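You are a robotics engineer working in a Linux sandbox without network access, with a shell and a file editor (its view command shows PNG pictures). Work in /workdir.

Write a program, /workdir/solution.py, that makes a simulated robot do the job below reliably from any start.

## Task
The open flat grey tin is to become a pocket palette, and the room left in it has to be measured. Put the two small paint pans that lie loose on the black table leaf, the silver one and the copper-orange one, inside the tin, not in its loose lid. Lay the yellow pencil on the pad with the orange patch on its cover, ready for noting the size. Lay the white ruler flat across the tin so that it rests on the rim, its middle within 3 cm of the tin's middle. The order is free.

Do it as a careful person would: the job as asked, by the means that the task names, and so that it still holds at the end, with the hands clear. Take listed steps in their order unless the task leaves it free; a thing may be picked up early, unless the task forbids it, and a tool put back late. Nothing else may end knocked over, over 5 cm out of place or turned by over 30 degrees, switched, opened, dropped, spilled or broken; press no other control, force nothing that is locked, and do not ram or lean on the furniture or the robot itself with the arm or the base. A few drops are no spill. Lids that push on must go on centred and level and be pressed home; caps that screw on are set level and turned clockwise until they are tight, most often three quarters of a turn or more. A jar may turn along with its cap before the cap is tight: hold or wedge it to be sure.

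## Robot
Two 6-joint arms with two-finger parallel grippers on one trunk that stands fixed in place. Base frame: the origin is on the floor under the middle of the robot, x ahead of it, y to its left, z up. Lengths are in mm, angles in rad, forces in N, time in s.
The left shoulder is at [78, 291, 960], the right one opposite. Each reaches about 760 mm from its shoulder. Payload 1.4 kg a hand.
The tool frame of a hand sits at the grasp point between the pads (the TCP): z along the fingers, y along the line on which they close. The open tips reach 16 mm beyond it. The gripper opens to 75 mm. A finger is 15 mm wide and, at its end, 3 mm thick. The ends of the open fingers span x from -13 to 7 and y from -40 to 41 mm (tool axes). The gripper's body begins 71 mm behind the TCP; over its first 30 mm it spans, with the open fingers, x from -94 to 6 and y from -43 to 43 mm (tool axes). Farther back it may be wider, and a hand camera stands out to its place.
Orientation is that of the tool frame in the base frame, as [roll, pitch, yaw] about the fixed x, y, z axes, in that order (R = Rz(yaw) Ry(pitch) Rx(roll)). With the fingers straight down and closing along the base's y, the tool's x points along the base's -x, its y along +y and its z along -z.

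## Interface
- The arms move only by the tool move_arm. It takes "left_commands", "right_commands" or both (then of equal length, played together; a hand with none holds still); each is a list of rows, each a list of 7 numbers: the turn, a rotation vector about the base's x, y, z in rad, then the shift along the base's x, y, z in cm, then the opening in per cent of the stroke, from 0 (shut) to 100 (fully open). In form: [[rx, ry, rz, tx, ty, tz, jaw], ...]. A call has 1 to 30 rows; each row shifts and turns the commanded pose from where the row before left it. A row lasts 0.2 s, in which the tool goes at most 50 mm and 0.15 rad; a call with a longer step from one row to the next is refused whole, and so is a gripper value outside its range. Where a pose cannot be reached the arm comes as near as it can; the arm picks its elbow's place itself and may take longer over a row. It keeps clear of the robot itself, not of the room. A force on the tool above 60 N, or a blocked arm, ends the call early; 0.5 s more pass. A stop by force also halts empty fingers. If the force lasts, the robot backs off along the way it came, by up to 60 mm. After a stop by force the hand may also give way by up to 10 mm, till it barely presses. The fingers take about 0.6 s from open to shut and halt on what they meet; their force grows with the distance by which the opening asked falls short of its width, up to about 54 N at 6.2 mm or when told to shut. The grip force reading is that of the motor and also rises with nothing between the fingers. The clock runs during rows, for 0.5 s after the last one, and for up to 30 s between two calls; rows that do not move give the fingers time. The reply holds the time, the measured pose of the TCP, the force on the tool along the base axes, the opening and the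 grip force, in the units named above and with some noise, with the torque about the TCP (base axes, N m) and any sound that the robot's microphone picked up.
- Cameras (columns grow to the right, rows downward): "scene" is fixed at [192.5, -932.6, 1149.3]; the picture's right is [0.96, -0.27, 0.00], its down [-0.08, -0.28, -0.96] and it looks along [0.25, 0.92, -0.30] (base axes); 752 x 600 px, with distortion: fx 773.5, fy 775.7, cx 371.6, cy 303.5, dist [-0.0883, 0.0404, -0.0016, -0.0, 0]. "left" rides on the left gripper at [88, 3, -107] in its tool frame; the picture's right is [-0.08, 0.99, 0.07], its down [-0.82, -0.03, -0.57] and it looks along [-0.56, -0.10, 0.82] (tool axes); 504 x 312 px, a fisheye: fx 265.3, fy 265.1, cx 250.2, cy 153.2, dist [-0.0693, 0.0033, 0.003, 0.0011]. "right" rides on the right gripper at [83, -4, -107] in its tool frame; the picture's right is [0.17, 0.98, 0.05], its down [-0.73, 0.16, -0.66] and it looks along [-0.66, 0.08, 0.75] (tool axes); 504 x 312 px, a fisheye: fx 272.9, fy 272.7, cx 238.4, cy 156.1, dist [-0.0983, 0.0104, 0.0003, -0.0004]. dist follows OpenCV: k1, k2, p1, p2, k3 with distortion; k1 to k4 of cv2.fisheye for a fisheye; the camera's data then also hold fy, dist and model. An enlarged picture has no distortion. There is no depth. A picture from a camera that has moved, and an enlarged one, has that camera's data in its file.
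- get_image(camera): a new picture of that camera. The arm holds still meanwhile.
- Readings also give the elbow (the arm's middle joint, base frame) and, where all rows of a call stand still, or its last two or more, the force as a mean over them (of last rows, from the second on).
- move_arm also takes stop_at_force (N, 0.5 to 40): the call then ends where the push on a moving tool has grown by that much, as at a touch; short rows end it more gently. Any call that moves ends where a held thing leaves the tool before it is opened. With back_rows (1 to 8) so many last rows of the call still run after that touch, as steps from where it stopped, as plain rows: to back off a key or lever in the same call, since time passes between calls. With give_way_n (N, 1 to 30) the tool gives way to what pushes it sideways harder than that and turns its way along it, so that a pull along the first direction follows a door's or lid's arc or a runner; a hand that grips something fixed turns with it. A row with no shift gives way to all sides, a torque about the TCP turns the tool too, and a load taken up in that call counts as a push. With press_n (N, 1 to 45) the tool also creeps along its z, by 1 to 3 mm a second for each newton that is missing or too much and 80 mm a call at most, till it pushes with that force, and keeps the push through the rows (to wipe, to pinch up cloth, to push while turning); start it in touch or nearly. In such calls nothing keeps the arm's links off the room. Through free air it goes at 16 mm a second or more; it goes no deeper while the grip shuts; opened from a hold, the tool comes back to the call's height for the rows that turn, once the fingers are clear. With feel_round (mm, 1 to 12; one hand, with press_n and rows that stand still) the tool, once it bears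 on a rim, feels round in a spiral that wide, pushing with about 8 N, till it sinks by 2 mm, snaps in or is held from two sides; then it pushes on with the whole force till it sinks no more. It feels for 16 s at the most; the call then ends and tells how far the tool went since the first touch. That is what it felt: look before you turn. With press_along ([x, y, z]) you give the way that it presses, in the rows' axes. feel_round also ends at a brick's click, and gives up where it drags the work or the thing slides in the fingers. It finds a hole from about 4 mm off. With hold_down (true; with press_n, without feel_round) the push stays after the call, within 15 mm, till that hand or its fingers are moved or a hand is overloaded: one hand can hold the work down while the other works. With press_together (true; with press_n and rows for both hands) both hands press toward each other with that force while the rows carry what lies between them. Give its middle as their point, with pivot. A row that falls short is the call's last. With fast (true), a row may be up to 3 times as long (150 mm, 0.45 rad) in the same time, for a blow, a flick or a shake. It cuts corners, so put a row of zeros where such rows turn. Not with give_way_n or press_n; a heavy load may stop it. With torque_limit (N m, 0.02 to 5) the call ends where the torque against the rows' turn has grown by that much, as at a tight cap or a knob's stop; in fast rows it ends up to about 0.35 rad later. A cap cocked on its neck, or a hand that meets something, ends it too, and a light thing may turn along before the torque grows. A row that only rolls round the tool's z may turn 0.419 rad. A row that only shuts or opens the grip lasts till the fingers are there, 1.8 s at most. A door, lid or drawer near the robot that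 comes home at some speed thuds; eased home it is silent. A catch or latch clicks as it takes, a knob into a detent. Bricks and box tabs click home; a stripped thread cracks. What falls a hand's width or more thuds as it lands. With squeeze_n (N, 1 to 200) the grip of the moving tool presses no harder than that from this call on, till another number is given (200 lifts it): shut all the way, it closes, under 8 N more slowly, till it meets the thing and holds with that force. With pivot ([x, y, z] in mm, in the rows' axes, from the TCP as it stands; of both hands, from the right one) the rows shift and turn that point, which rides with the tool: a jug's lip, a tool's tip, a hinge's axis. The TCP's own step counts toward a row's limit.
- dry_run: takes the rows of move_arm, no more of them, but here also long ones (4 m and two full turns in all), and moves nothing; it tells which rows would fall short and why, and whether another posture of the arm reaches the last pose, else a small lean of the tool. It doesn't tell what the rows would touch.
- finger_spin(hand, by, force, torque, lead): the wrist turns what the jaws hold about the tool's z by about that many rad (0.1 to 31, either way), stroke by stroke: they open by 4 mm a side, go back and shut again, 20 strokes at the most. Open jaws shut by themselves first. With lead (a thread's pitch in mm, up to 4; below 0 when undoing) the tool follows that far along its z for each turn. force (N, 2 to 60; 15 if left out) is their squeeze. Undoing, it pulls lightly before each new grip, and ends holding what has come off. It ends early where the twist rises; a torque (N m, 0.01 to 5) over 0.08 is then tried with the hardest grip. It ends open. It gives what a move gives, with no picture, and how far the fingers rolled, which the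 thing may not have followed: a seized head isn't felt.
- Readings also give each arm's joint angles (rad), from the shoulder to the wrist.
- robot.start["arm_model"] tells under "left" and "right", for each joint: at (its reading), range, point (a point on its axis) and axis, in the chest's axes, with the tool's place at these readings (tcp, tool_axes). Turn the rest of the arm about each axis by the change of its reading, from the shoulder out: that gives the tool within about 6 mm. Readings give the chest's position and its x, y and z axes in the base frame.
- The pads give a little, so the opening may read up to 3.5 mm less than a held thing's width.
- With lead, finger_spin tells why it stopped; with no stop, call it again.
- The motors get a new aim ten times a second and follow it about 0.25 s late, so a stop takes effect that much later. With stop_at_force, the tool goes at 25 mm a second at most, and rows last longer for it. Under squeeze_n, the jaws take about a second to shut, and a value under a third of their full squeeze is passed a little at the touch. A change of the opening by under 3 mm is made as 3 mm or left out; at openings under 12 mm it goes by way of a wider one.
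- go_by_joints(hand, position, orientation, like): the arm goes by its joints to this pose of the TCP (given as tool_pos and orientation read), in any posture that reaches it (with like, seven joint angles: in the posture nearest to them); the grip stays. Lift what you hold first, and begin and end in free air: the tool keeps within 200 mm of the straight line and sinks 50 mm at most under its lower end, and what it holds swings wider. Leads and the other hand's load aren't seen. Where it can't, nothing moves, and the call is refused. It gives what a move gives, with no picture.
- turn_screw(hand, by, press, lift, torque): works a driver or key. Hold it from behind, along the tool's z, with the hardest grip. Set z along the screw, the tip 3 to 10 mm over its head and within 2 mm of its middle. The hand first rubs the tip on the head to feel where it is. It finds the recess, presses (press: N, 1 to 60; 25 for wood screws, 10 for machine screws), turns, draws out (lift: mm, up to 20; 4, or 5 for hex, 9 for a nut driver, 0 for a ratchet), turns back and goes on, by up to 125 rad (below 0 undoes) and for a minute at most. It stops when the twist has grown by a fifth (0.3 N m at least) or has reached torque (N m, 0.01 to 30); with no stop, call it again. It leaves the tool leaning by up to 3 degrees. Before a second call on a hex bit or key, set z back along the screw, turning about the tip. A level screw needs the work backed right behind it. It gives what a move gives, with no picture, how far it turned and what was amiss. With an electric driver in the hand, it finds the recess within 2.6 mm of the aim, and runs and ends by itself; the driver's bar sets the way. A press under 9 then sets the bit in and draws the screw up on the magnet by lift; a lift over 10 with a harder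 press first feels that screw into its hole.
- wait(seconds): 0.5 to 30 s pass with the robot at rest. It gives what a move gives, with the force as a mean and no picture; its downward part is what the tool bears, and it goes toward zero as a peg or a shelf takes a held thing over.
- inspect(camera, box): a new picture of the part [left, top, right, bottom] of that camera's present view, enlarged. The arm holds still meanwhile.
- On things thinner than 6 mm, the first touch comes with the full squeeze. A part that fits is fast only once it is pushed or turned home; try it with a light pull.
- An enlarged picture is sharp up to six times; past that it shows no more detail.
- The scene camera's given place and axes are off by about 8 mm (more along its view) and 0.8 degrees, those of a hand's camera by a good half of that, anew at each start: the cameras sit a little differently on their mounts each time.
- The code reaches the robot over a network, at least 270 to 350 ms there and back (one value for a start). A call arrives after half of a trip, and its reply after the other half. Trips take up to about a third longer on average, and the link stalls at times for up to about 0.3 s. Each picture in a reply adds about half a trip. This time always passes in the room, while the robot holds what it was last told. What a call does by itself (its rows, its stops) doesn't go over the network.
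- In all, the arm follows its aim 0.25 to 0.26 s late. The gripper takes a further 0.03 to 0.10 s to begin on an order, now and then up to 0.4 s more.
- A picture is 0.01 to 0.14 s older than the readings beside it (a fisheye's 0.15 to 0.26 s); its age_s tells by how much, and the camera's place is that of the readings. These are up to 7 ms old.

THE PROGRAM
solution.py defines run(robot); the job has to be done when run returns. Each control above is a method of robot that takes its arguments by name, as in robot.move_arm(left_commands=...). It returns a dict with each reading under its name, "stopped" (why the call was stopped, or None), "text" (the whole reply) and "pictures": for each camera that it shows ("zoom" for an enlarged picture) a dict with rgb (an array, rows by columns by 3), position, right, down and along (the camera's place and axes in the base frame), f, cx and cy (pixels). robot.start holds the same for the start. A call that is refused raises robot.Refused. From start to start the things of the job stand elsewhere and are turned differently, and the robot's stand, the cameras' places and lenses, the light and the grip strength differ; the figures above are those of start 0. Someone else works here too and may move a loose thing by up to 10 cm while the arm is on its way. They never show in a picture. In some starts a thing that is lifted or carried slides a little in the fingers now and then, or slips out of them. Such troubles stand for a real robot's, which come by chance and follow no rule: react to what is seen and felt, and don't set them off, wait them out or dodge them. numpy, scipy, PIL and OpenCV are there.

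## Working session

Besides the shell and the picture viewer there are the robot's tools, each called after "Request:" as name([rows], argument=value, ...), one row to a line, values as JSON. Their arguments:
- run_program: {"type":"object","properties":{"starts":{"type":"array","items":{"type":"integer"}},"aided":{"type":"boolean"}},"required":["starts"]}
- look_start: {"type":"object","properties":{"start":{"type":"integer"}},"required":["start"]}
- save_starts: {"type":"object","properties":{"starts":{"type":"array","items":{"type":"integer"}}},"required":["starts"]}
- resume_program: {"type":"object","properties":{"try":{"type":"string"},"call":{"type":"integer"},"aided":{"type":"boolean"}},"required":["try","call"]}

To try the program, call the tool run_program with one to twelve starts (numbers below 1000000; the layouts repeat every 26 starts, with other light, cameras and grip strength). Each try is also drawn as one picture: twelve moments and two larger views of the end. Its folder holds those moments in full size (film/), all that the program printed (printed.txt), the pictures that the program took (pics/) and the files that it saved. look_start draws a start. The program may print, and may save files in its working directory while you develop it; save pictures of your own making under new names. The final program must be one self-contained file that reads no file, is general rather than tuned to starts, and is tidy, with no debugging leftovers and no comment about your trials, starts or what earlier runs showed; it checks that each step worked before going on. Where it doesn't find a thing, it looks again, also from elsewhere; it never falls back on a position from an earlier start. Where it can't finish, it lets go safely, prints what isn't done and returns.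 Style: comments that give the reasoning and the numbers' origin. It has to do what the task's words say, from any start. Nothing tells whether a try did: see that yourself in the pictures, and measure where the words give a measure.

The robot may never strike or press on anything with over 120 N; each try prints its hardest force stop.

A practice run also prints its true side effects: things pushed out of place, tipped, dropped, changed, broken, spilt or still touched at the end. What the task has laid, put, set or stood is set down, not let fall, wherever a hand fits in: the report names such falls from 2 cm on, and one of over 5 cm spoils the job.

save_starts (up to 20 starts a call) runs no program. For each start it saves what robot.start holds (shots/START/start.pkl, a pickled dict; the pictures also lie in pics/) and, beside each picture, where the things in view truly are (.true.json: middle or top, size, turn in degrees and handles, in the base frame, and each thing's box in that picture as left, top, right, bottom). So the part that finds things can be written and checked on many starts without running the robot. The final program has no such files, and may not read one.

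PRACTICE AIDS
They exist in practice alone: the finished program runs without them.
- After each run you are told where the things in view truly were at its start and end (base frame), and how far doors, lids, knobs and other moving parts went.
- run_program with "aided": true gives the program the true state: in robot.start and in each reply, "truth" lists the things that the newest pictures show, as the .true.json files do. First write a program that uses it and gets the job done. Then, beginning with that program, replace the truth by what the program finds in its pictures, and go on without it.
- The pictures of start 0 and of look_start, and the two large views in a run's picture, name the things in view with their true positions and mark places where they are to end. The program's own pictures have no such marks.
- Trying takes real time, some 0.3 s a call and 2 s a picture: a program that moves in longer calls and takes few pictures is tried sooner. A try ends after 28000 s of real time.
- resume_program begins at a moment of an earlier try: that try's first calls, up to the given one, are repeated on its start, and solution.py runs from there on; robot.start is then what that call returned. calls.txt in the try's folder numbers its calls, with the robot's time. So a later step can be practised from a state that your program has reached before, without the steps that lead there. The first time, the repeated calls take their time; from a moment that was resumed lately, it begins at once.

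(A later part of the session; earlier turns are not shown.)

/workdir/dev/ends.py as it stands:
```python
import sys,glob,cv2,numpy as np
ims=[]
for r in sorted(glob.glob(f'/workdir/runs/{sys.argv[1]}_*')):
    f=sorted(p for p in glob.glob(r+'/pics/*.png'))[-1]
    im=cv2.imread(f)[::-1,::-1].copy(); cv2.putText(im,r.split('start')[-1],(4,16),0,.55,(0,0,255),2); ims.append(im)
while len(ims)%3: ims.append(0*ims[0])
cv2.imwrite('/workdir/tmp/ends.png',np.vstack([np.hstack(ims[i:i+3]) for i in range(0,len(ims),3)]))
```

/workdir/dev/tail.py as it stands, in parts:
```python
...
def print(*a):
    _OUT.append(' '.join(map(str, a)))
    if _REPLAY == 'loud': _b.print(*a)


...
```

```bash
cd /workdir && sed -n 1,420p solution.py
```

```text
"""Fill a pocket palette: two pans into the tin, the pencil onto the pad, the ruler across the tin.

The arms' readings are degrees off, while the ruler is 3 mm thick and the tin leaves the fingers
few millimetres of room. So all pictures go into one least-squares map that holds the things'
places, the table's height and the errors of both arms and all cameras. Moves are planned in that
map and turned into readings through it; the last millimetres of height are felt.

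Lengths are in mm and angles in rad. A frame is a 4 x 4 matrix. A thing's pose is x, y, the
heading of its long side, its length and width as multiples of the nominal ones, the height of its
underside above the table, and its tilts about its short and its long axis.
"""
import contextlib
import itertools
from collections import Counter, namedtuple

import cv2
import numpy as np
from scipy import ndimage, optimize
from scipy.spatial.transform import Rotation

DEG = np.pi / 180


# ---------------------------------------------------------------- geometry

def frame(axes, place):
    axes, place = np.asarray(axes, float), np.asarray(place, float)
    out = np.zeros(np.broadcast_shapes(axes.shape[:-2], place.shape[:-1]) + (4, 4))
    out[..., :3, :3], out[..., :3, 3], out[..., 3, 3] = axes, place, 1
    return out


def shift(x=0.0, y=0.0, z=0.0):
    return frame(np.eye(3), np.stack(np.broadcast_arrays(x, y, z), -1))


def spin(axis, angle):
    i, j = {"x": (1, 2), "y": (2, 0), "z": (0, 1)}[axis]
    out = shift(np.zeros(np.shape(angle)))
    out[..., i, i] = out[..., j, j] = np.cos(angle)
    out[..., j, i], out[..., i, j] = np.sin(angle), -np.sin(angle)
    return out


def twist(six):
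    """The frame of a rotation vector followed by a shift."""
    return frame(Rotation.from_rotvec(six[..., :3]).as_matrix(), six[..., 3:6])


def carry(frames, points):
    """Points (n x 3) given in each of the frames, in the frames' parent."""
    return np.asarray(points, float) @ np.swapaxes(frames[..., :3, :3], -1, -2) + frames[..., None, :3, 3]


def turn_between(first, second):
    """The rotation vector, in base axes, that takes the first frame to the second."""
    return Rotation.from_matrix(second[..., :3, :3] @ np.swapaxes(first[..., :3, :3], -1, -2)).as_rotvec()


def wrap(angle, period=2 * np.pi):
    return (angle + period / 2) % period - period / 2


def unit(vectors):
    return vectors / np.maximum(np.linalg.norm(vectors, axis=-1, keepdims=True), 1e-9)


def grid(*axes):
    """All combinations of the given values, one to a row."""
    return np.stack(np.meshgrid(*axes, indexing="ij"), -1).reshape(-1, len(axes)).astype(float)


def tool_frame(stance):
    """A stance is the TCP's x, y, z, then heading, roll and pitch from fingers straight down.

    Pitch swings the fingertips ahead and keeps both level; roll lifts one above the other.
    """
    x, y, z, heading, roll, pitch = np.moveaxis(np.asarray(stance, float), -1, 0)
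    return shift(x, y, z) @ spin("z", heading) @ spin("x", roll) @ spin("y", np.pi - pitch)


def stance_of(tool):
    angles = Rotation.from_matrix((tool @ spin("y", np.pi))[:3, :3]).as_euler("ZXY")
    return np.r_[tool[:3, 3], angles * [1, 1, -1]]


def raised(stance, by):
    return stance + np.multiply.outer(by, [0, 0, 1, 0, 0, 0])


def robust_fit(residual, start, mean, sigma, scale):
    """Gauss-Newton with a Gaussian prior; residuals far beyond scale lose their say.

    Returns the estimate and its information matrix.
    """
    value, sigma = np.array(start, float), np.asarray(sigma, float)
    for _ in range(3):
        miss = residual(value)
        slope = np.array([residual(value + step) - miss for step in np.diag(sigma * 1e-3)]).T / (sigma * 1e-3)
        weighted = slope.T / (scale ** 2 + miss ** 2)
        information = weighted @ slope + np.diag(sigma ** -2.0)
        value -= np.linalg.solve(information, weighted @ miss + (value - mean) / sigma ** 2)
    return value, information


class Unknown:
    """Numbers that the map estimates, with what is known of them beforehand."""

    def __init__(self, sigma, mean=0.0):
        self.information = np.diag(np.asarray(sigma, float) ** -2.0)
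        self.mean = np.zeros(len(sigma)) + mean
        self.value = self.mean.copy()

    def surprise(self):
        """How many standard deviations the estimate lies from what was expected."""
        return np.sqrt((self.value - self.mean) @ self.information @ (self.value - self.mean))


# ---------------------------------------------------------------- the arms

STROKE = 75.0
# A finger in tool axes, measured on its outline in the hand cameras. Its back is flat at x = 6.5.
# Each row: z, x of its front edge, y of its inner and outer face beyond half the opening.
FINGER_BACK = 6.5
FINGER = np.array([[16, -2.9, 0.0, 2.65], [8, -12.5, 0.35, 4.0], [0, -20.7, 0.7, 5.5],
                   [-8, -27.2, 1.05, 6.7], [-16, -33.7, 1.4, 9.4], [-32, -46.8, 2.1, 16.0],
                   [-58, -75.0, 3.0, 28.0]])


def finger_corners(opening, rows=FINGER, sides=(1, -1)):
    return np.array([[x, side * (opening / 2 + y), z] for side in sides for z, front, inner, outer in rows
                     for x in (FINGER_BACK, front) for y in (inner, outer)])


class Arm:
    """Closed-form kinematics: a turntable, three parallel joints, a side swing and a roll.

    Its errors are the 6 of its foot's seat, 4 link lengths, 6 joint offsets and 6 x 6 rates at which
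    these change with the posture, by sag and backlash. With all of them zero, it gives the readings.
    """
    AS_READ = np.zeros(52)
    USUAL_POSTURE = np.array([0, 0.7, 1.0, 1.2, 0, 0])

    def __init__(self, name, start):
        self.name, self.side = name, 1 if name == "left" else -1
        model = start["arm_model"][name]
        chest = frame(np.transpose(start["chest axes"]), start["chest position"])
        live = np.any(model["axis"], axis=1)
        point = carry(chest, np.array(model["point"])[live])
        axis = unit(np.array(model["axis"])[live] @ chest[:3, :3].T)
        tool = chest @ frame(np.transpose(model["tool_axes"]), model["tcp"])
        wrist = point[4] + axis[4] * ((point[3] - point[4]) @ axis[4])
        self.foot = np.r_[point[0, :2], point[1, 2]]
        self.links = np.linalg.norm(np.diff([self.foot, *point[1:4], wrist], axis=0), axis=1)
        self.hand = (tool[:3, 3] - wrist) @ tool[:3, :3]
        # The joints' ranges, restated in this model's zeros and senses.
        angles = self.angles(tool, self.AS_READ)
        across = spin("z", angles[0])[:3, 1]
        own = [[0, 0, 1], across, across, across, np.cross(across, tool[:3, 2]), tool[:3, 2]]
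        room = (np.array(model["range"]) - np.array(model["at"])[:, None])[live]
        self.limits = np.sort(angles[:, None] + np.sign(np.sum(axis * own, 1))[:, None] * room)
        self.limits[2, 0] = 0.1    # past the straight elbow lies another posture
        # Sized so that together they make the stated millimetres and 2 to 6 degrees at the hand.
        rates = np.outer([0.35, 0.2, 0.2, 0.25, 0.25, 0.2], [1, 1, 0.7, 0.7, 2, 0.5]).ravel()
        self.errors = Unknown(np.r_[np.radians([0.3, 0.9, 0.3]), 9, 4, 5, 4, 4, 4, 4,
                                    np.radians([0.8, 1, 1, 2.7, 1.7, 1.7, *rates])])
        self.read(start)
        self.lens = carry(np.linalg.inv(self.reading), [start["pictures"][name]["position"]])[0]

    def read(self, reply):
        axes = Rotation.from_euler("xyz", reply[self.name + "_orientation"]).as_matrix()
        self.reading = frame(axes, reply[self.name + "_tool_pos"])
        self.joints = self.angles(self.reading, self.AS_READ)
        self.opening = reply[self.name + "_grip_width"]

    def tool(self, joints, errors):
        """The tool frame at these joint readings."""
        rates = errors[..., 16:].reshape(errors.shape[:-1] + (6, 6))
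        true = joints + errors[..., 10:16] + np.einsum("...ij,...j", rates, joints - self.USUAL_POSTURE)
        turn, upper, bend, tip, swing, roll = np.moveaxis(true, -1, 0)
        stub, upper_arm, forearm, wrist = np.moveaxis(self.links + errors[..., 6:10], -1, 0)
        return (shift(*self.foot) @ twist(errors) @ spin("z", turn) @ shift(x=stub)
                @ spin("y", upper) @ shift(z=upper_arm) @ spin("y", bend) @ shift(z=forearm)
                @ spin("y", tip) @ shift(z=wrist) @ spin("x", swing) @ spin("z", roll) @ shift(*self.hand))

    def angles(self, tool, errors):
        """The joint readings for this tool frame; out of reach, the elbow comes out straight."""
        stub, a, b, wrist = self.links + errors[6:10]
        local = np.linalg.inv(shift(*self.foot) @ twist(errors)) @ tool @ shift(*-self.hand)
        turn = np.arctan2(local[..., 1, 3], local[..., 0, 3])
        local = spin("z", -turn) @ local
        total = np.arctan2(local[..., 0, 2], local[..., 2, 2]) % (2 * np.pi)
        swing = -np.arcsin(np.clip(local[..., 1, 2], -1, 1))
        roll = np.arctan2(local[..., 1, 0], local[..., 1, 1])
        out = local[..., 0, 3] - stub - wrist * np.sin(total)
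        up = local[..., 2, 3] - wrist * np.cos(total)
        bend = np.arccos(np.clip((out ** 2 + up ** 2 - a * a - b * b) / (2 * a * b), -1, 1))
        upper = np.arctan2(out, up) - np.arctan2(b * np.sin(bend), a + b * np.cos(bend))
        true = np.stack([turn, upper, bend, total - upper - bend, swing, roll], -1)
        gearing = np.eye(6) + errors[16:].reshape(6, 6)
        return self.USUAL_POSTURE + (true - errors[10:16] - self.USUAL_POSTURE) @ np.linalg.inv(gearing).T

    def true_tool(self):
        return self.tool(self.joints, self.errors.value)

    def stance(self):
        return stance_of(self.true_tool())

    def own(self, stance):
        """A stance of the left hand, mirrored if this is the right one."""
        return np.multiply(stance, [1.0, self.side, 1, self.side, self.side, 1])

    def unwound(self, stance):
        """The stance with its heading counted from the arm's own direction, as the roll joint turns."""
        outward = np.arctan2(*(stance[:2] - self.foot[:2])[::-1])
        return np.r_[stance[:3], outward + wrap(stance[3] - outward), stance[4:]]

    def joints_for(self, stance):
        return self.angles(tool_frame(stance), self.errors.value)

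    def slack(self, stance):
        """The angle by which the tightest joint stays within its range; below 0 is out of reach.

        The elbow keeps 0.3 rad of bend, true and as read: that costs only 6 mm of reach.
        """
        joints = self.joints_for(stance)
        ranges = np.minimum(joints - self.limits[:, 0], self.limits[:, 1] - joints).min(-1) - 0.05
        straight = self.errors.value[12] + (joints - self.USUAL_POSTURE) @ self.errors.value[28:34]
        return np.minimum(ranges, joints[..., 2] + np.minimum(straight, 0) - 0.3)

    def within_reach(self, stance):
        """The stance, drawn toward the shoulder and pitched ahead no more than it takes to reach it."""
        inward = unit(self.foot[:2] - stance[:2])
        trials = grid(np.arange(0, 300, 4), np.arange(0, 25, 4) * DEG)
        trials = trials[np.argsort(trials @ [1, 400], kind="stable")]
        stances = stance + trials @ [[*inward, 0, 0, 0, 0], [0, 0, 0, 0, 0, 1]]
        return stances[np.argmax(np.minimum(self.slack(stances), 0))]


# ---------------------------------------------------------------- pictures

# What the arms can work on: the leaf ahead of the robot, out to a ruler's half beyond their reach.
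WORK_X, WORK_Y = (180, 960), (-600, 600)


def sample(image, pixels, outside=0.0):
    pixels = np.asarray(pixels, np.float32)
    rows = pixels.reshape(-1, pixels.shape[-2], 2)
    values = cv2.remap(image, rows[..., 0], rows[..., 1], cv2.INTER_LINEAR, borderValue=outside)
    return values.reshape(pixels.shape[:-1] + image.shape[2:])


def lightness(colours):
    """Leans on the weakest colour, which sets the white ruler off from the wooden floor."""
    return (colours.mean(-1) + colours.min(-1)) / 2


def camera_frame(data):
    axes = Rotation.from_matrix(np.transpose([data["right"], data["down"], data["along"]]))
    return frame(axes.as_matrix(), data["position"])


class Camera:
    """A lens on its mount. The mount's error turns about the TCP, or for the scene about the lens."""

    def __init__(self, data, arm=None):
        self.arm, self.fisheye = arm, data.get("model") == "fisheye"
        self.focal = np.array([data["f"], data.get("fy", data["f"])])
        self.centre = np.array([data["cx"], data["cy"]])
        self.dist = np.asarray(data.get("dist", np.zeros(5)), float)
        self.mount = np.linalg.inv(arm.reading) @ camera_frame(data) if arm else camera_frame(data)
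        self.error = Unknown([0.45 * DEG] * 3 + [4.5] * 3 if arm else [0.8 * DEG] * 3 + [8, 8, 14])

    def pixels(self, points):
        """Where points in the camera's axes appear."""
        k = self.dist
        if self.fisheye:
            off_axis = np.arctan2(np.hypot(points[..., 0], points[..., 1]), points[..., 2]).clip(0, 1.5)
            radius = off_axis * np.polyval([*k[3::-1], 1], off_axis ** 2)
            return unit(points[..., :2]) * radius[..., None] * self.focal + self.centre
        x, y = np.moveaxis(points[..., :2] / np.maximum(points[..., 2:], 1e-3), -1, 0).clip(-1.5, 1.5)
        r2 = x * x + y * y
        radial = np.polyval([k[4], k[1], k[0], 1], np.minimum(r2, 1))
        bent = [x * radial + 2 * k[2] * x * y + k[3] * (r2 + 2 * x * x),
                y * radial + 2 * k[3] * x * y + k[2] * (r2 + 2 * y * y)]
        return np.stack(bent, -1) * self.focal + self.centre

    def rays(self, pixels):
        """The inverse of pixels, by fixed-point steps: the distortion is mild."""
        guess = (pixels - self.centre) / self.focal
        for _ in range(8):
            radius = np.linalg.norm(guess, axis=1, keepdims=True)
            if self.fisheye:
                rays = np.hstack([unit(guess) * np.sin(radius), np.cos(radius)])
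            else:
                rays = np.hstack([guess, np.ones_like(radius)])
            guess = guess + (pixels - self.pixels(rays)) / self.focal
        return rays


class Picture:
    """One picture, with the arm's posture at the time and a small pose error of its own."""

    def __init__(self, camera, data):
        self.camera, self.rgb = camera, np.asarray(data["rgb"], np.float32)
        if camera.arm:
            self.joints = camera.arm.angles(camera_frame(data) @ np.linalg.inv(camera.mount), Arm.AS_READ)
            self.opening = camera.arm.opening
        # What the arm's model cannot foretell, in its joints and as a shift. Gravity takes up all
        # backlash but the turntable's.
        self.play = Unknown(np.r_[np.radians([0.14, 0.04, 0.04, 0.06, 0.08, 0.06]), 0.5, 0.5, 0.5])
        self.unknowns = [camera.error] + ([self.play, camera.arm.errors] if camera.arm else [])
        self.locate()

    def _frame(self, values):
        if not self.camera.arm:
            return self.camera.mount @ twist(values)
        tool = self.camera.arm.tool(self.joints + values[..., 6:12], values[..., 15:])
        return frame(np.eye(3), values[..., 12:15]) @ tool @ twist(values) @ self.camera.mount

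    def locate(self):
        self.frame = self._frame(np.concatenate([u.value for u in self.unknowns]))
        self.eye = self.frame[:3, 3]

    def sensitivity(self):
        """The camera's turn and shift (6 rows) for a unit of each of its unknowns."""
        values = np.concatenate([u.value for u in self.unknowns])
        moved = self._frame(values + 1e-5 * np.eye(len(values)))
        return np.hstack([turn_between(self.frame, moved), moved[:, :3, 3] - self.eye]).T * 1e5

    def project(self, points):
        return self.camera.pixels((points - self.eye) @ self.frame[:3, :3])

    def scale(self, points):
        """Pixels to the millimetre at these points."""
        return self.camera.focal[0] / np.linalg.norm(points - self.eye, axis=-1)

    def on_plane(self, pixels, z):
        rays = self.camera.rays(pixels) @ self.frame[:3, :3].T
        return (self.eye + rays * ((z - self.eye[2]) / np.minimum(rays[:, 2:], -1e-3)))[:, :2]

    def prepare(self, table_z, arms):
        """Mask out the robot and make the channels in which things are looked for."""
        self.clear = np.ones(self.rgb.shape[:2], np.float32)
        self.clear[cv2.dilate(self.rgb.max(2), np.ones((5, 5))) < 4] = 0    # beyond the fisheye's circle
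        for arm in arms:
            for corners in self._robot_parts(arm):
                self.hide(corners)
        self.clear = cv2.erode(self.clear, np.ones((5, 5)), borderValue=0)
        # The leaf is neutral black and fills most of the work area: it tells exposure and colour cast.
        spots = self.project(grid(np.arange(300, 800, 8), np.arange(-450, 450, 8), [table_z]))
        colours = sample(cv2.blur(self.rgb, (3, 3)), spots)[sample(self.clear, spots) > 0.99]
        colours = colours[np.argsort(colours.sum(1))][len(colours) // 10:len(colours) // 2]
        leaf = colours.mean(0) + 1 if len(colours) else np.full(3, 30.0)
        self.black = leaf.mean()
        self.colour = self.rgb * (self.black / leaf).clip(0.75, 1.3).astype(np.float32)
        red, green, blue = np.moveaxis(self.colour, -1, 0)
        # Copper paint is no lighter than the tin's floor, but redder.
        self.channels = {"light": lightness(self.colour), "red": red.copy(),
                         "yellow": np.maximum(np.minimum(red, green) - blue - 0.7 * abs(red - green), 0)}

    def _robot_parts(self, arm):
        """Convex pieces that cover the gripper and, seen from outside, the wrist above it."""
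        own = arm is self.camera.arm
        mount = twist(self.camera.error.value) @ self.camera.mount
        tool = self.frame @ np.linalg.inv(mount) if own else arm.true_tool()
        parts = [finger_corners(arm.opening, rows, [side]) for side in (1, -1) for rows in (FINGER[:4], FINGER[3:])]
        parts.append(grid([8, -94], [-70, 70], [-56, -100]))
        if not own:
            parts += [grid([0, -110], [-60, 60], [-100, -280]), grid([0, 115], [-25, 25], [-90, -135])]
        return [carry(tool, part) for part in parts]

    def hide(self, corners):
        """Mask a convex body. Its edges are drawn in steps, as a fisheye bends them."""
        steps = np.linspace(0, 1, 5)[:, None, None, None]
        points = (corners[:, None] * steps + corners * (1 - steps)).reshape(-1, 3)
        points = points[unit(points - self.eye) @ self.frame[:3, 2] > 0.2]
        if len(points):
            cv2.fillConvexPoly(self.clear, cv2.convexHull(self.project(points).round().astype(np.int32)), 0)


def find_steps(image, pixels, normals, search):
    """Along each normal, the steepest fall within search pixels: its place and the values either side."""
    offsets = np.arange(-search - 3, search + 3.1, 0.5)
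    lines = pixels[:, None] + normals[:, None] * offsets[:, None]
    profile = np.mean([sample(image, lines + normals[:, None, ::-1] * [aside, -aside]) for aside in (-1, 0, 1)], 0)
    fall = profile[:, 3:-7] - profile[:, 7:-3]
    row, best = np.arange(len(pixels)), fall[:, 1:-1].argmax(1) + 1
    before, peak, after = fall[row, best - 1], fall[row, best], fall[row, best + 1]
    fine = (0.25 * (before - after) / np.minimum(before - 2 * peak + after, -1e-3)).clip(-0.5, 0.5)
    inside = np.maximum(profile[row, best], profile[row, best + 2])
    # Grain and the leaf's mottling make falls of under 6 grey levels.
    sharp = (peak >= np.maximum(before, after)) & (peak > 6)
    return pixels + normals * (offsets[best + 5] + fine)[:, None], sharp, inside, profile[row, best + 10]


def seat_camera(camera, pictures):
    """Find how a hand's camera sits against its fingers, seen dark before a light background."""
    def outline(opening):
        z = np.arange(13.0, -30, -2)
        front, inner, outer = (np.interp(-z, -FINGER[:, 0], FINGER[:, i]) for i in (1, 2, 3))
        half = opening / 2
        points = np.vstack([np.c_[front, half + inner, z], np.c_[FINGER_BACK + 0 * z, half + outer, z],
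                            [[FINGER_BACK, half + 1.1, 16]] * 5])
        outward = np.array([[0, -1, 0]] * len(z) + [[0, 1, 0]] * len(z) + [[1, 0, 1]] * 5)
        return np.vstack([points, points * [1, -1, 1]]), np.vstack([outward, outward * [1, -1, 1]])

    def project(error, points):
        return camera.pixels(carry(np.linalg.inv(twist(error) @ camera.mount), points))

    greys = [picture.rgb.mean(2) for picture in pictures]
    outlines = [outline(picture.opening) for picture in pictures]
    # First all shifts out to four times the mount's stated error, by the contrast across the outline.
    trials = grid([0], [0], [0], *[np.arange(-18, 19, 1.5)] * 3)
    contrast = 0
    for grey, (points, outward) in zip(greys, outlines):
        soft = cv2.GaussianBlur(np.log(grey + 20), (0, 0), 1)
        beyond, within = (sample(soft, project(trials, points + way * outward)) for way in (1.2, -1.2))
        contrast += (beyond - within).mean(1)
    value = np.r_[trials[contrast.argmax()], 0]    # the seventh number: pixels that glare eats of the outline
```

```bash
cd /workdir && python - <<'E'
import random,os,re
used={int(re.search(r'start(\d+)',d).group(1)) for d in os.listdir('runs')}
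random.seed(20270105)
res=list(range(26)); random.shuffle(res)
out=[]
for r in res:
    while True:
        n=random.randrange(1000,999999)
        if n%26==r and n not in used: out.append(n);break
print(out[:12]);print(out[12:24]);print(out[24:])
E
```

```text
[874353, 991954, 296071, 952099, 92228, 574396, 665993, 150719, 191507, 975970, 934088, 37848]
[986269, 961646, 304978, 53846, 675663, 180565, 664183, 783758, 541899, 866362, 241741, 828557]
[677554, 684550]
```

Request:
run_program(starts=[874353,991954,296071,952099,92228,574396,665993,150719,191507,975970,934088,37848], aided=false)

```text
start 874353: the program ran to its end; ended at 273 s after 117 calls; force stops 0; side effects: none; picture: runs/029_start874353/film.png
truly, at the start (base frame, mm): metallic silver paint pan middle [394.0, -83.0, 786.0], turned 145.0 degrees; grey flat tin top [452.0, 17.0, 783.0], turned 72.0 degrees; metallic copper paint pan middle [491.0, 148.0, 786.0], turned -100.0 degrees; pencil middle [430.0, -413.0, 784.0], turned -85.0 degrees; hot pressed pocket pad middle [509.0, -159.0, 786.0]; white ruler middle [638.0, 223.0, 781.0], turned 11.0 degrees; grey flat tin middle [452.0, 17.0, 788.0], turned 72.0 degrees; pencil drawing block middle [687.0, -97.0, 784.0], turned -87.0 degrees
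truly, at the end (base frame, mm): metallic silver paint pan middle [475.0, 9.0, 790.0], turned 162.0 degrees; grey flat tin top [455.0, 15.0, 783.0], turned 73.0 degrees; metallic copper paint pan middle [426.0, 24.0, 790.0], turned -33.0 degrees; pencil middle [505.0, -166.0, 795.0], turned 53.0 degrees; hot pressed pocket pad middle [509.0, -159.0, 786.0]; white ruler middle [452.0, 14.0, 798.0], turned 53.0 degrees; grey flat tin middle [455.0, 15.0, 788.0], turned 73.0 degrees; sponge middle [677.0, 351.0, 795.0]
truly, parts that move: lid stay turns from 0 (shut) to 145 (open) degrees: 145 at the start, 145 to 145 on the way, 145 at the end; snap hook gate turns from 0 (shut) to 28 (open) degrees: -0 at the start, -0 to -0 on the way, -0 at the end; lid stay turns from 0 (shut) to 145 (open) degrees: 145 at the start, 145 to 145 on the way, 145 at the end; lid stay turns from 0 (shut) to 145 (open) degrees: 145 at the start, 145 to 145 on the way, 145 at the end; mister pump button slides from 0 (shut) to 6 (open) mm: -0 at the start, -0 to -0 on the way, -0 at the end
Setback: the ruler seems to have shifted.
Setback: the ruler seems to have shifted.
Setback: the ruler seems to have shifted.

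start 991954: the program ran to its end; ended at 270 s after 113 calls; force stops 0; side effects: none; picture: runs/029_start991954/film.png
truly, at the start (base frame, mm): metallic silver paint pan middle [520.0, -4.0, 787.0], turned -126.0 degrees; grey flat tin top [638.0, 136.0, 784.0], turned -89.0 degrees; metallic copper paint pan middle [554.0, 280.0, 787.0], turned -38.0 degrees; pencil middle [678.0, -210.0, 785.0], turned 31.0 degrees; hot pressed pocket pad middle [649.0, -48.0, 787.0]; white ruler middle [768.0, 333.0, 783.0], turned -2.0 degrees; grey flat tin middle [638.0, 136.0, 790.0], turned -89.0 degrees
truly, at the end (base frame, mm): metallic silver paint pan middle [611.0, 134.0, 791.0], turned -89.0 degrees; grey flat tin top [638.0, 136.0, 784.0], turned -89.0 degrees; metallic copper paint pan middle [668.0, 138.0, 791.0], turned -89.0 degrees; pencil middle [637.0, -51.0, 795.0], turned 15.0 degrees; hot pressed pocket pad middle [650.0, -47.0, 787.0]; white ruler middle [640.0, 135.0, 800.0], turned -39.0 degrees; grey flat tin middle [638.0, 136.0, 790.0], turned -89.0 degrees
truly, parts that move: lid stay turns from 0 (shut) to 145 (open) degrees: 145 at the start, 145 to 145 on the way, 145 at the end; lid stay turns from 0 (shut) to 145 (open) degrees: 145 at the start, 145 to 145 on the way, 145 at the end; lid stay turns from 0 (shut) to 145 (open) degrees: 145 at the start, 145 to 145 on the way, 145 at the end; snap hook gate turns from 0 (shut) to 28 (open) degrees: -0 at the start, -0 to -0 on the way, -0 at the end; mister pump button slides from 0 (shut) to 6 (open) mm: -0 at the start, -0 to -0 on the way, -0 at the end
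Setback: the ruler did not show where expected.

start 296071: the program ran to its end; ended at 249 s after 107 calls; force stops 0; side effects: none; picture: runs/029_start296071/film.png
truly, at the start (base frame, mm): metallic silver paint pan middle [373.0, -5.0, 785.0], turned 42.0 degrees; grey flat tin top [579.0, 177.0, 782.0], turned 12.0 degrees; metallic copper paint pan middle [430.0, 255.0, 785.0], turned -130.0 degrees; pencil middle [527.0, -263.0, 782.0], turned -148.0 degrees; hot pressed pocket pad middle [523.0, -62.0, 785.0]; white ruler middle [593.0, 368.0, 780.0], turned -12.0 degrees; grey flat tin middle [579.0, 177.0, 787.0], turned 12.0 degrees; sponge middle [646.0, 436.0, 794.0]; grey flat tin lid middle [711.0, 220.0, 783.0], turned -84.0 degrees
truly, at the end (base frame, mm): metallic silver paint pan middle [577.0, 194.0, 789.0], turned 102.0 degrees; grey flat tin top [581.0, 175.0, 782.0], turned 12.0 degrees; metallic copper paint pan middle [589.0, 149.0, 789.0], turned -78.0 degrees; pencil middle [526.0, -61.0, 794.0], turned -177.0 degrees; hot pressed pocket pad middle [523.0, -62.0, 785.0]; white ruler middle [582.0, 175.0, 797.0], turned 12.0 degrees; grey flat tin middle [581.0, 175.0, 787.0], turned 12.0 degrees; sponge middle [646.0, 436.0, 794.0]
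truly, parts that move: lid stay turns from 0 (shut) to 145 (open) degrees: 145 at the start, 145 to 145 on the way, 145 at the end; black pastel case hasp turns from 0 (shut) to 120 (open) degrees: -0 at the start, -0 to -0 on the way, -0 at the end; lid stay turns from 0 (shut) to 145 (open) degrees: 145 at the start, 145 to 145 on the way, 145 at the end; lid stay turns from 0 (shut) to 145 (open) degrees: 145 at the start, 145 to 145 on the way, 145 at the end

start 952099: the program ran to its end; ended at 260 s after 114 calls; force stops 0; side effects: none; picture: runs/029_start952099/film.png
truly, at the start (base frame, mm): metallic silver paint pan middle [395.0, 55.0, 783.0], turned 167.0 degrees; grey flat tin top [513.0, 168.0, 780.0], turned -146.0 degrees; metallic copper paint pan middle [378.0, 203.0, 783.0], turned -23.0 degrees; pencil middle [391.0, -320.0, 781.0], turned -70.0 degrees; hot pressed pocket pad middle [408.0, -84.0, 783.0]; white ruler middle [489.0, 403.0, 778.0], turned -15.0 degrees; grey flat tin middle [513.0, 168.0, 785.0], turned -146.0 degrees; water glass middle [625.0, -155.0, 823.0], turned -106.0 degrees; grey flat tin lid middle [704.0, 226.0, 781.0], turned -124.0 degrees; sponge middle [684.0, 403.0, 792.0]; eraser middle [697.0, 132.0, 783.0], turned -24.0 degrees; pencil drawing block middle [679.0, -1.0, 781.0], turned -86.0 degrees
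truly, at the end (base frame, mm): metallic silver paint pan middle [501.0, 184.0, 787.0], turned 124.0 degrees; grey flat tin top [513.0, 167.0, 780.0], turned -146.0 degrees; metallic copper paint pan middle [529.0, 145.0, 787.0], turned 123.0 degrees; pencil middle [406.0, -80.0, 792.0], turned -57.0 degrees; hot pressed pocket pad middle [408.0, -84.0, 783.0]; white ruler middle [514.0, 168.0, 795.0], turned 33.0 degrees; grey flat tin middle [513.0, 167.0, 785.0], turned -146.0 degrees; sponge middle [684.0, 403.0, 792.0]; water glass middle [625.0, -155.0, 823.0], turned -106.0 degrees
truly, parts that move: lid stay turns from 0 (shut) to 145 (open) degrees: 145 at the start, 145 to 145 on the way, 145 at the end; lid stay turns from 0 (shut) to 145 (open) degrees: 145 at the start, 145 to 145 on the way, 145 at the end; lid stay turns from 0 (shut) to 145 (open) degrees: 145 at the start, 145 to 145 on the way, 145 at the end; lower elastic cord slides from 0 (shut) to 3 (open) mm: -0 at the start, -0 to -0 on the way, -0 at the end
Setback: the silver pan did not show where expected.

start 92228: the program ran to its end; ended at 322 s after 138 calls; force stops 0; side effects: none; picture: runs/029_start92228/film.png
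truly, at the start (base frame, mm): metallic silver paint pan middle [515.0, 10.0, 788.0], turned 61.0 degrees; grey flat tin top [648.0, 38.0, 785.0], turned -78.0 degrees; metallic copper paint pan middle [515.0, 150.0, 788.0], turned -34.0 degrees; pencil middle [584.0, -313.0, 786.0], turned -18.0 degrees; hot pressed pocket pad middle [519.0, -156.0, 788.0]; white ruler middle [678.0, 303.0, 784.0], turned -14.0 degrees; grey flat tin middle [648.0, 38.0, 791.0], turned -78.0 degrees
truly, at the end (base frame, mm): metallic silver paint pan middle [622.0, 33.0, 792.0], turned 29.0 degrees; grey flat tin top [648.0, 38.0, 785.0], turned -78.0 degrees; metallic copper paint pan middle [673.0, 41.0, 792.0], turned -123.0 degrees; pencil middle [520.0, -152.0, 797.0], turned -45.0 degrees; hot pressed pocket pad middle [519.0, -156.0, 788.0]; white ruler middle [648.0, 39.0, 801.0], turned -38.0 degrees; grey flat tin middle [648.0, 38.0, 791.0], turned -78.0 degrees
truly, parts that move: lid stay turns from 0 (shut) to 145 (open) degrees: 145 at the start, 145 to 145 on the way, 145 at the end; lid stay turns from 0 (shut) to 145 (open) degrees: 145 at the start, 145 to 145 on the way, 145 at the end; first elastic loop slides from 0 (shut) to 5 (open) mm: -0 at the start, -0 to -0 on the way, -0 at the end; lid stay turns from 0 (shut) to 145 (open) degrees: 145 at the start, 145 to 145 on the way, 145 at the end
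Setback: a move ended early (stopped in row 9 (left hand): the held thing left the tool; the commanded pose is now the measured one).
Setback: a move ended early (stopped in row 1 (left hand): the held thing left the tool; the commanded pose is now the measured one).
Setback: a move ended early (stopped in row 10 (left hand): the held thing left the tool; the commanded pose is now the measured one).

start 574396: the program ran to its end; ended at 266 s after 110 calls; force stops 0; side effects: none; picture: runs/029_start574396/film.png
truly, at the start (base frame, mm): metallic silver paint pan middle [344.0, -193.0, 777.0], turned 124.0 degrees; grey flat tin top [488.0, 13.0, 774.0], turned -98.0 degrees; metallic copper paint pan middle [395.0, -82.0, 777.0], turned -107.0 degrees; pencil middle [419.0, -424.0, 775.0], turned -75.0 degrees; hot pressed pocket pad middle [508.0, -228.0, 777.0]; white ruler middle [465.0, 147.0, 773.0], turned 1.0 degrees; grey flat tin middle [488.0, 13.0, 780.0], turned -98.0 degrees; water glass middle [654.0, -326.0, 817.0], turned -131.0 degrees; pencil drawing block middle [649.0, -133.0, 775.0], turned -90.0 degrees; grey flat tin lid middle [689.0, 71.0, 775.0], turned -55.0 degrees
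truly, at the end (base frame, mm): metallic silver paint pan middle [467.0, 14.0, 781.0], turned 173.0 degrees; grey flat tin top [489.0, 12.0, 774.0], turned -98.0 degrees; metallic copper paint pan middle [515.0, 10.0, 781.0], turned -172.0 degrees; pencil middle [504.0, -234.0, 786.0], turned 48.0 degrees; hot pressed pocket pad middle [507.0, -228.0, 777.0]; white ruler middle [487.0, 13.0, 790.0], turned 72.0 degrees; grey flat tin middle [489.0, 12.0, 780.0], turned -98.0 degrees; water glass middle [654.0, -326.0, 817.0], turned -131.0 degrees; wooden sketch box middle [674.0, -492.0, 795.0], turned -94.0 degrees; sponge middle [683.0, 286.0, 786.0]
truly, parts that move: lid stay turns from 0 (shut) to 145 (open) degrees: 145 at the start, 145 to 145 on the way, 145 at the end; lid stay turns from 0 (shut) to 145 (open) degrees: 145 at the start, 145 to 145 on the way, 145 at the end; lid stay turns from 0 (shut) to 145 (open) degrees: 145 at the start, 145 to 145 on the way, 145 at the end; second elastic loop slides from 0 (shut) to 5 (open) mm: -0 at the start, -0 to -0 on the way, -0 at the end; first elastic loop slides from 0 (shut) to 5 (open) mm: -0 at the start, -0 to -0 on the way, -0 at the end; third elastic loop slides from 0 (shut) to 5 (open) mm: -0 at the start, -0 to -0 on the way, -0 at the end

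start 665993: the program ran to its end; ended at 251 s after 105 calls; force stops 0; side effects: none; picture: runs/029_start665993/film.png
truly, at the start (base frame, mm): metallic silver paint pan middle [562.0, -42.0, 791.0], turned -7.0 degrees; grey flat tin top [649.0, 19.0, 788.0], turned -4.0 degrees; metallic copper paint pan middle [530.0, 131.0, 791.0], turned 3.0 degrees; pencil middle [669.0, -302.0, 788.0], turned 70.0 degrees; hot pressed pocket pad middle [677.0, -129.0, 791.0]; white ruler middle [563.0, 228.0, 786.0], turned 6.0 degrees; grey flat tin middle [649.0, 19.0, 793.0], turned -4.0 degrees
truly, at the end (base frame, mm): metallic silver paint pan middle [654.0, 40.0, 795.0], turned 88.0 degrees; grey flat tin top [652.0, 17.0, 788.0], turned -3.0 degrees; metallic copper paint pan middle [650.0, -8.0, 795.0], turned 72.0 degrees; pencil middle [674.0, -130.0, 799.0], turned 29.0 degrees; hot pressed pocket pad middle [677.0, -129.0, 791.0]; white ruler middle [649.0, 17.0, 803.0], turned -23.0 degrees; grey flat tin middle [652.0, 17.0, 793.0], turned -3.0 degrees
truly, parts that move: lid stay turns from 0 (shut) to 145 (open) degrees: 145 at the start, 145 to 145 on the way, 145 at the end; lid stay turns from 0 (shut) to 145 (open) degrees: 145 at the start, 145 to 145 on the way, 145 at the end; lid stay turns from 0 (shut) to 145 (open) degrees: 145 at the start, 145 to 145 on the way, 145 at the end; first elastic loop slides from 0 (shut) to 5 (open) mm: -0 at the start, -0 to -0 on the way, -0 at the end; second elastic loop slides from 0 (shut) to 5 (open) mm: -0 at the start, -0 to -0 on the way, -0 at the end

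start 150719: the program ran to its end; ended at 265 s after 119 calls; force stops 0; side effects: none; picture: runs/029_start150719/film.png
truly, at the start (base frame, mm): metallic silver paint pan middle [344.0, -25.0, 779.0], turned -155.0 degrees; grey flat tin top [493.0, 119.0, 776.0], turned -72.0 degrees; metallic copper paint pan middle [424.0, -5.0, 779.0], turned -145.0 degrees; pencil middle [521.0, -143.0, 777.0], turned -112.0 degrees; hot pressed pocket pad middle [400.0, -170.0, 779.0]; white ruler middle [426.0, 346.0, 774.0], turned 3.0 degrees; grey flat tin middle [493.0, 119.0, 781.0], turned -72.0 degrees; eraser middle [640.0, 92.0, 779.0], turned 17.0 degrees; grey flat tin lid middle [679.0, 189.0, 777.0], turned -77.0 degrees; water glass middle [626.0, -213.0, 819.0], turned -68.0 degrees; sponge middle [658.0, 377.0, 788.0]; pencil drawing block middle [665.0, -28.0, 777.0], turned -80.0 degrees
truly, at the end (base frame, mm): metallic silver paint pan middle [472.0, 113.0, 783.0], turned -162.0 degrees; grey flat tin top [493.0, 119.0, 776.0], turned -72.0 degrees; metallic copper paint pan middle [517.0, 126.0, 783.0], turned -161.0 degrees; pencil middle [401.0, -171.0, 788.0], turned 134.0 degrees; hot pressed pocket pad middle [400.0, -170.0, 779.0]; white ruler middle [491.0, 120.0, 791.0], turned -62.0 degrees; grey flat tin middle [493.0, 119.0, 781.0], turned -72.0 degrees; sponge middle [658.0, 377.0, 788.0]; water glass middle [626.0, -213.0, 819.0], turned -68.0 degrees
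truly, parts that move: lid stay turns from 0 (shut) to 145 (open) degrees: 145 at the start, 145 to 145 on the way, 145 at the end; lid stay turns from 0 (shut) to 145 (open) degrees: 145 at the start, 145 to 145 on the way, 145 at the end; lid stay turns from 0 (shut) to 145 (open) degrees: 145 at the start, 145 to 145 on the way, 145 at the end; snap hook gate turns from 0 (shut) to 28 (open) degrees: -0 at the start, -0 to -0 on the way, -0 at the end
Setback: the pencil did not show where expected.

start 191507: the program ran to its end; ended at 260 s after 106 calls; force stops 0; side effects: none; picture: runs/029_start191507/film.png
truly, at the start (base frame, mm): metallic silver paint pan middle [391.0, 59.0, 794.0], turned -145.0 degrees; grey flat tin top [502.0, 60.0, 791.0], turned 85.0 degrees; metallic copper paint pan middle [452.0, 165.0, 794.0], turned 148.0 degrees; pencil middle [438.0, -298.0, 792.0], turned 111.0 degrees; hot pressed pocket pad middle [483.0, -97.0, 794.0]; white ruler middle [446.0, 371.0, 790.0], turned -4.0 degrees; grey flat tin middle [502.0, 60.0, 797.0], turned 85.0 degrees; water glass middle [661.0, -245.0, 834.0], turned -56.0 degrees; grey flat tin lid middle [687.0, 164.0, 792.0], turned -61.0 degrees; pencil drawing block middle [669.0, -47.0, 792.0], turned -86.0 degrees; eraser middle [720.0, 74.0, 794.0], turned 3.0 degrees
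truly, at the end (base frame, mm): metallic silver paint pan middle [483.0, 60.0, 798.0], turned 175.0 degrees; grey flat tin top [506.0, 59.0, 791.0], turned 85.0 degrees; metallic copper paint pan middle [525.0, 55.0, 798.0], turned 175.0 degrees; pencil middle [487.0, -97.0, 803.0], turned -175.0 degrees; hot pressed pocket pad middle [483.0, -97.0, 794.0]; white ruler middle [506.0, 61.0, 807.0], turned 35.0 degrees; grey flat tin middle [506.0, 59.0, 797.0], turned 85.0 degrees; water glass middle [661.0, -245.0, 834.0], turned -56.0 degrees
truly, parts that move: lid stay turns from 0 (shut) to 145 (open) degrees: 145 at the start, 145 to 145 on the way, 145 at the end; snap hook gate turns from 0 (shut) to 28 (open) degrees: -0 at the start, -0 to -0 on the way, -0 at the end; lid stay turns from 0 (shut) to 145 (open) degrees: 145 at the start, 145 to 145 on the way, 145 at the end; lid stay turns from 0 (shut) to 145 (open) degrees: 145 at the start, 145 to 145 on the way, 145 at the end

start 975970: the program ran to its end; ended at 243 s after 105 calls; force stops 0; side effects: none; picture: runs/029_start975970/film.png
truly, at the start (base frame, mm): metallic silver paint pan middle [465.0, 113.0, 779.0], turned -71.0 degrees; grey flat tin top [505.0, -5.0, 776.0], turned -97.0 degrees; metallic copper paint pan middle [368.0, -44.0, 779.0], turned 18.0 degrees; pencil middle [384.0, -298.0, 777.0], turned -177.0 degrees; hot pressed pocket pad middle [457.0, -177.0, 779.0]; white ruler middle [602.0, 195.0, 775.0], turned -12.0 degrees; grey flat tin middle [505.0, -5.0, 782.0], turned -97.0 degrees; pencil drawing block middle [643.0, -142.0, 777.0], turned -92.0 degrees; eraser middle [663.0, -8.0, 779.0], turned -14.0 degrees; water glass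 middle [675.0, -317.0, 819.0], turned -85.0 degrees; grey flat tin lid middle [706.0, 72.0, 777.0], turned -126.0 degrees
truly, at the end (base frame, mm): metallic silver paint pan middle [483.0, -5.0, 783.0], turned -23.0 degrees; grey flat tin top [510.0, -7.0, 776.0], turned -97.0 degrees; metallic copper paint pan middle [532.0, -10.0, 783.0], turned -22.0 degrees; pencil middle [461.0, -178.0, 788.0], turned 177.0 degrees; hot pressed pocket pad middle [457.0, -177.0, 779.0]; white ruler middle [509.0, -8.0, 792.0], turned -67.0 degrees; grey flat tin middle [510.0, -7.0, 782.0], turned -97.0 degrees; wooden sketch box middle [652.0, -502.0, 797.0], turned -96.0 degrees; water glass middle [675.0, -317.0, 819.0], turned -85.0 degrees; lid stay middle [719.0, -431.0, 847.0], turned to 145.0 degrees (shut 0.0, open 145.0)
truly, parts that move: lid stay turns from 0 (shut) to 145 (open) degrees: 145 at the start, 145 to 145 on the way, 145 at the end; lid stay turns from 0 (shut) to 145 (open) degrees: 145 at the start, 145 to 145 on the way, 145 at the end; lid stay turns from 0 (shut) to 145 (open) degrees: 145 at the start, 145 to 145 on the way, 145 at the end; second elastic loop slides from 0 (shut) to 5 (open) mm: -0 at the start, -0 to -0 on the way, -0 at the end; first elastic loop slides from 0 (shut) to 5 (open) mm: -0 at the start, -0 to -0 on the way, -0 at the end; mister pump button slides from 0 (shut) to 6 (open) mm: -0 at the start, -0 to -0 on the way, -0 at the end

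start 934088: the program ran to its end; ended at 249 s after 107 calls; force stops 0; side effects: none; picture: runs/029_start934088/film.png
truly, at the start (base frame, mm): metallic silver paint pan middle [375.0, 45.0, 784.0], turned 168.0 degrees; grey flat tin top [487.0, 107.0, 781.0], turned 106.0 degrees; metallic copper paint pan middle [334.0, 291.0, 784.0], turned 0.0 degrees; pencil middle [526.0, -238.0, 782.0], turned -114.0 degrees; hot pressed pocket pad middle [389.0, -98.0, 784.0]; white ruler middle [417.0, 399.0, 779.0], turned 8.0 degrees; grey flat tin middle [487.0, 107.0, 786.0], turned 106.0 degrees; water glass middle [633.0, -148.0, 824.0], turned -90.0 degrees; sponge middle [612.0, 461.0, 793.0]; grey flat tin lid middle [677.0, 267.0, 782.0], turned -116.0 degrees; pencil drawing block middle [665.0, 39.0, 782.0], turned -81.0 degrees
truly, at the end (base frame, mm): metallic silver paint pan middle [467.0, 100.0, 788.0], turned -165.0 degrees; grey flat tin top [487.0, 107.0, 781.0], turned 106.0 degrees; metallic copper paint pan middle [512.0, 117.0, 788.0], turned 106.0 degrees; pencil middle [386.0, -95.0, 793.0], turned -41.0 degrees; hot pressed pocket pad middle [389.0, -98.0, 784.0]; white ruler middle [487.0, 107.0, 796.0], turned -64.0 degrees; grey flat tin middle [487.0, 107.0, 786.0], turned 106.0 degrees; sponge middle [612.0, 461.0, 793.0]
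truly, parts that move: lid stay turns from 0 (shut) to 145 (open) degrees: 145 at the start, 145 to 145 on the way, 145 at the end; lid stay turns from 0 (shut) to 145 (open) degrees: 145 at the start, 145 to 145 on the way, 145 at the end; lid stay turns from 0 (shut) to 145 (open) degrees: 145 at the start, 145 to 145 on the way, 145 at the end; first elastic loop slides from 0 (shut) to 5 (open) mm: -0 at the start, -0 to -0 on the way, -0 at the end

start 37848: the program ran to its end; ended at 253 s after 114 calls; force stops 0; side effects: none; picture: runs/029_start37848/film.png
truly, at the start (base frame, mm): metallic silver paint pan middle [353.0, -21.0, 777.0], turned 124.0 degrees; grey flat tin top [484.0, 58.0, 774.0], turned -168.0 degrees; metallic copper paint pan middle [369.0, 67.0, 777.0], turned -21.0 degrees; pencil middle [406.0, -386.0, 774.0], turned 164.0 degrees; hot pressed pocket pad middle [473.0, -151.0, 777.0]; white ruler middle [498.0, 220.0, 772.0], turned -3.0 degrees; grey flat tin middle [484.0, 58.0, 779.0], turned -168.0 degrees; water glass middle [613.0, -228.0, 817.0], turned -131.0 degrees; grey flat tin lid middle [690.0, 140.0, 775.0], turned -90.0 degrees; sponge middle [641.0, 397.0, 786.0]; eraser middle [707.0, 46.0, 777.0], turned 9.0 degrees; pencil drawing block middle [669.0, -81.0, 775.0], turned -87.0 degrees
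truly, at the end (base frame, mm): metallic silver paint pan middle [479.0, 78.0, 781.0], turned 102.0 degrees; grey flat tin top [484.0, 59.0, 774.0], turned -168.0 degrees; metallic copper paint pan middle [488.0, 35.0, 781.0], turned 102.0 degrees; pencil middle [474.0, -154.0, 785.0], turned 165.0 degrees; hot pressed pocket pad middle [473.0, -151.0, 777.0]; white ruler middle [485.0, 61.0, 789.0], turned 12.0 degrees; grey flat tin middle [484.0, 59.0, 779.0], turned -168.0 degrees; sponge middle [641.0, 397.0, 786.0]; water glass middle [613.0, -228.0, 817.0], turned -131.0 degrees
truly, parts that move: lid stay turns from 0 (shut) to 145 (open) degrees: 145 at the start, 145 to 145 on the way, 145 at the end; lid stay turns from 0 (shut) to 145 (open) degrees: 145 at the start, 145 to 145 on the way, 145 at the end; lid stay turns from 0 (shut) to 145 (open) degrees: 145 at the start, 145 to 145 on the way, 145 at the end; lower elastic cord slides from 0 (shut) to 3 (open) mm: -0 at the start, -0 to -0 on the way, -0 at the end
Setback: the pencil did not show where expected.
```

```bash
cd /workdir && python dev/ends.py 029; cat runs/029_start92228/printed.txt; cut -c1-200 runs/029_start92228/calls.txt | sed -n 1,150p
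```

```text
Setback: a move ended early (stopped in row 9 (left hand): the held thing left the tool; the commanded pose is now the measured one).
Setback: a move ended early (stopped in row 1 (left hand): the held thing left the tool; the commanded pose is now the measured one).
Setback: a move ended early (stopped in row 10 (left hand): the held thing left the tool; the commanded pose is now the measured one).
1 4.7 s move_arm
2 6.0 s move_arm
3 6.3 s get_image
4 6.9 s get_image
5 8.6 s move_arm
6 9.8 s move_arm
7 10.2 s get_image
8 10.8 s get_image
9 12.6 s get_image
10 17.5 s move_arm
11 17.9 s get_image
12 18.5 s get_image
13 22.6 s move_arm
14 22.9 s get_image
15 23.5 s get_image
16 28.0 s move_arm
17 28.4 s get_image
18 28.9 s get_image
19 32.3 s move_arm
20 32.7 s get_image
21 33.3 s get_image
22 37.7 s move_arm
23 38.2 s get_image
24 38.7 s get_image
25 55.1 s move_arm
26 61.2 s move_arm
27 61.6 s get_image
28 64.2 s move_arm
29 64.6 s get_image
30 67.6 s move_arm
31 68.9 s move_arm
32 71.6 s move_arm
33 75.8 s move_arm
34 77.1 s move_arm
35 80.3 s move_arm
36 80.7 s get_image
37 84.6 s move_arm
38 85.0 s get_image
39 92.2 s move_arm
40 92.5 s get_image
41 95.3 s move_arm
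42 95.6 s get_image
43 98.6 s move_arm
44 99.8 s move_arm
45 102.3 s move_arm
46 105.0 s move_arm
47 106.6 s move_arm
48 107.0 s get_image
49 113.6 s move_arm
50 113.9 s get_image
51 117.6 s move_arm
52 118.8 s move_arm
53 120.1 s move_arm
54 121.4 s move_arm
55 122.8 s move_arm
56 125.8 s move_arm
57 126.1 s get_image
58 137.3 s move_arm
59 138.6 s move_arm
60 139.0 s get_image
61 141.7 s move_arm
62 142.1 s get_image
63 145.3 s move_arm
64 146.5 s move_arm
65 147.9 s move_arm
66 150.4 s move_arm
67 153.1 s move_arm
68 153.4 s get_image
69 161.1 s move_arm
70 161.5 s get_image
71 165.3 s move_arm
72 166.5 s move_arm
73 167.6 s move_arm
74 169.1 s move_arm
75 172.0 s move_arm
76 172.3 s get_image
77 179.8 s move_arm
78 184.7 s move_arm
79 185.0 s get_image
80 187.8 s move_arm
81 188.2 s get_image
82 191.2 s move_arm
83 192.5 s move_arm
84 193.7 s move_arm
85 196.4 s move_arm
86 199.1 s move_arm
87 199.4 s get_image
88 205.8 s move_arm
89 206.1 s get_image
90 209.4 s move_arm
91 210.7 s move_arm
92 211.7 s move_arm
93 213.2 s move_arm
94 216.1 s move_arm
95 216.4 s get_image
96 222.7 s move_arm
97 228.3 s move_arm
98 228.7 s get_image
99 231.7 s move_arm
100 232.0 s get_image
101 235.5 s move_arm
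102 236.7 s move_arm
103 238.0 s move_arm
104 239.3 s move_arm
105 240.6 s move_arm
106 242.8 s move_arm
107 246.0 s move_arm
108 249.7 s move_arm
109 250.1 s get_image
110 254.2 s move_arm
111 254.7 s get_image
112 259.9 s move_arm
113 260.2 s get_image
114 263.1 s move_arm
115 263.5 s get_image
116 267.0 s move_arm
117 268.2 s move_arm
118 269.6 s move_arm
119 270.8 s move_arm
120 272.9 s move_arm
121 275.8 s move_arm
122 277.5 s move_arm
123 277.9 s get_image
124 284.9 s move_arm
125 285.3 s get_image
126 289.0 s move_arm
127 290.3 s move_arm
128 291.5 s move_arm
129 293.0 s move_arm
130 295.9 s move_arm
131 296.2 s get_image
132 303.1 s move_arm
133 306.7 s move_arm
134 307.0 s get_image
135 311.7 s move_arm
136 316.3 s move_arm
137 316.7 s get_image
138 322.3 s move_arm
```

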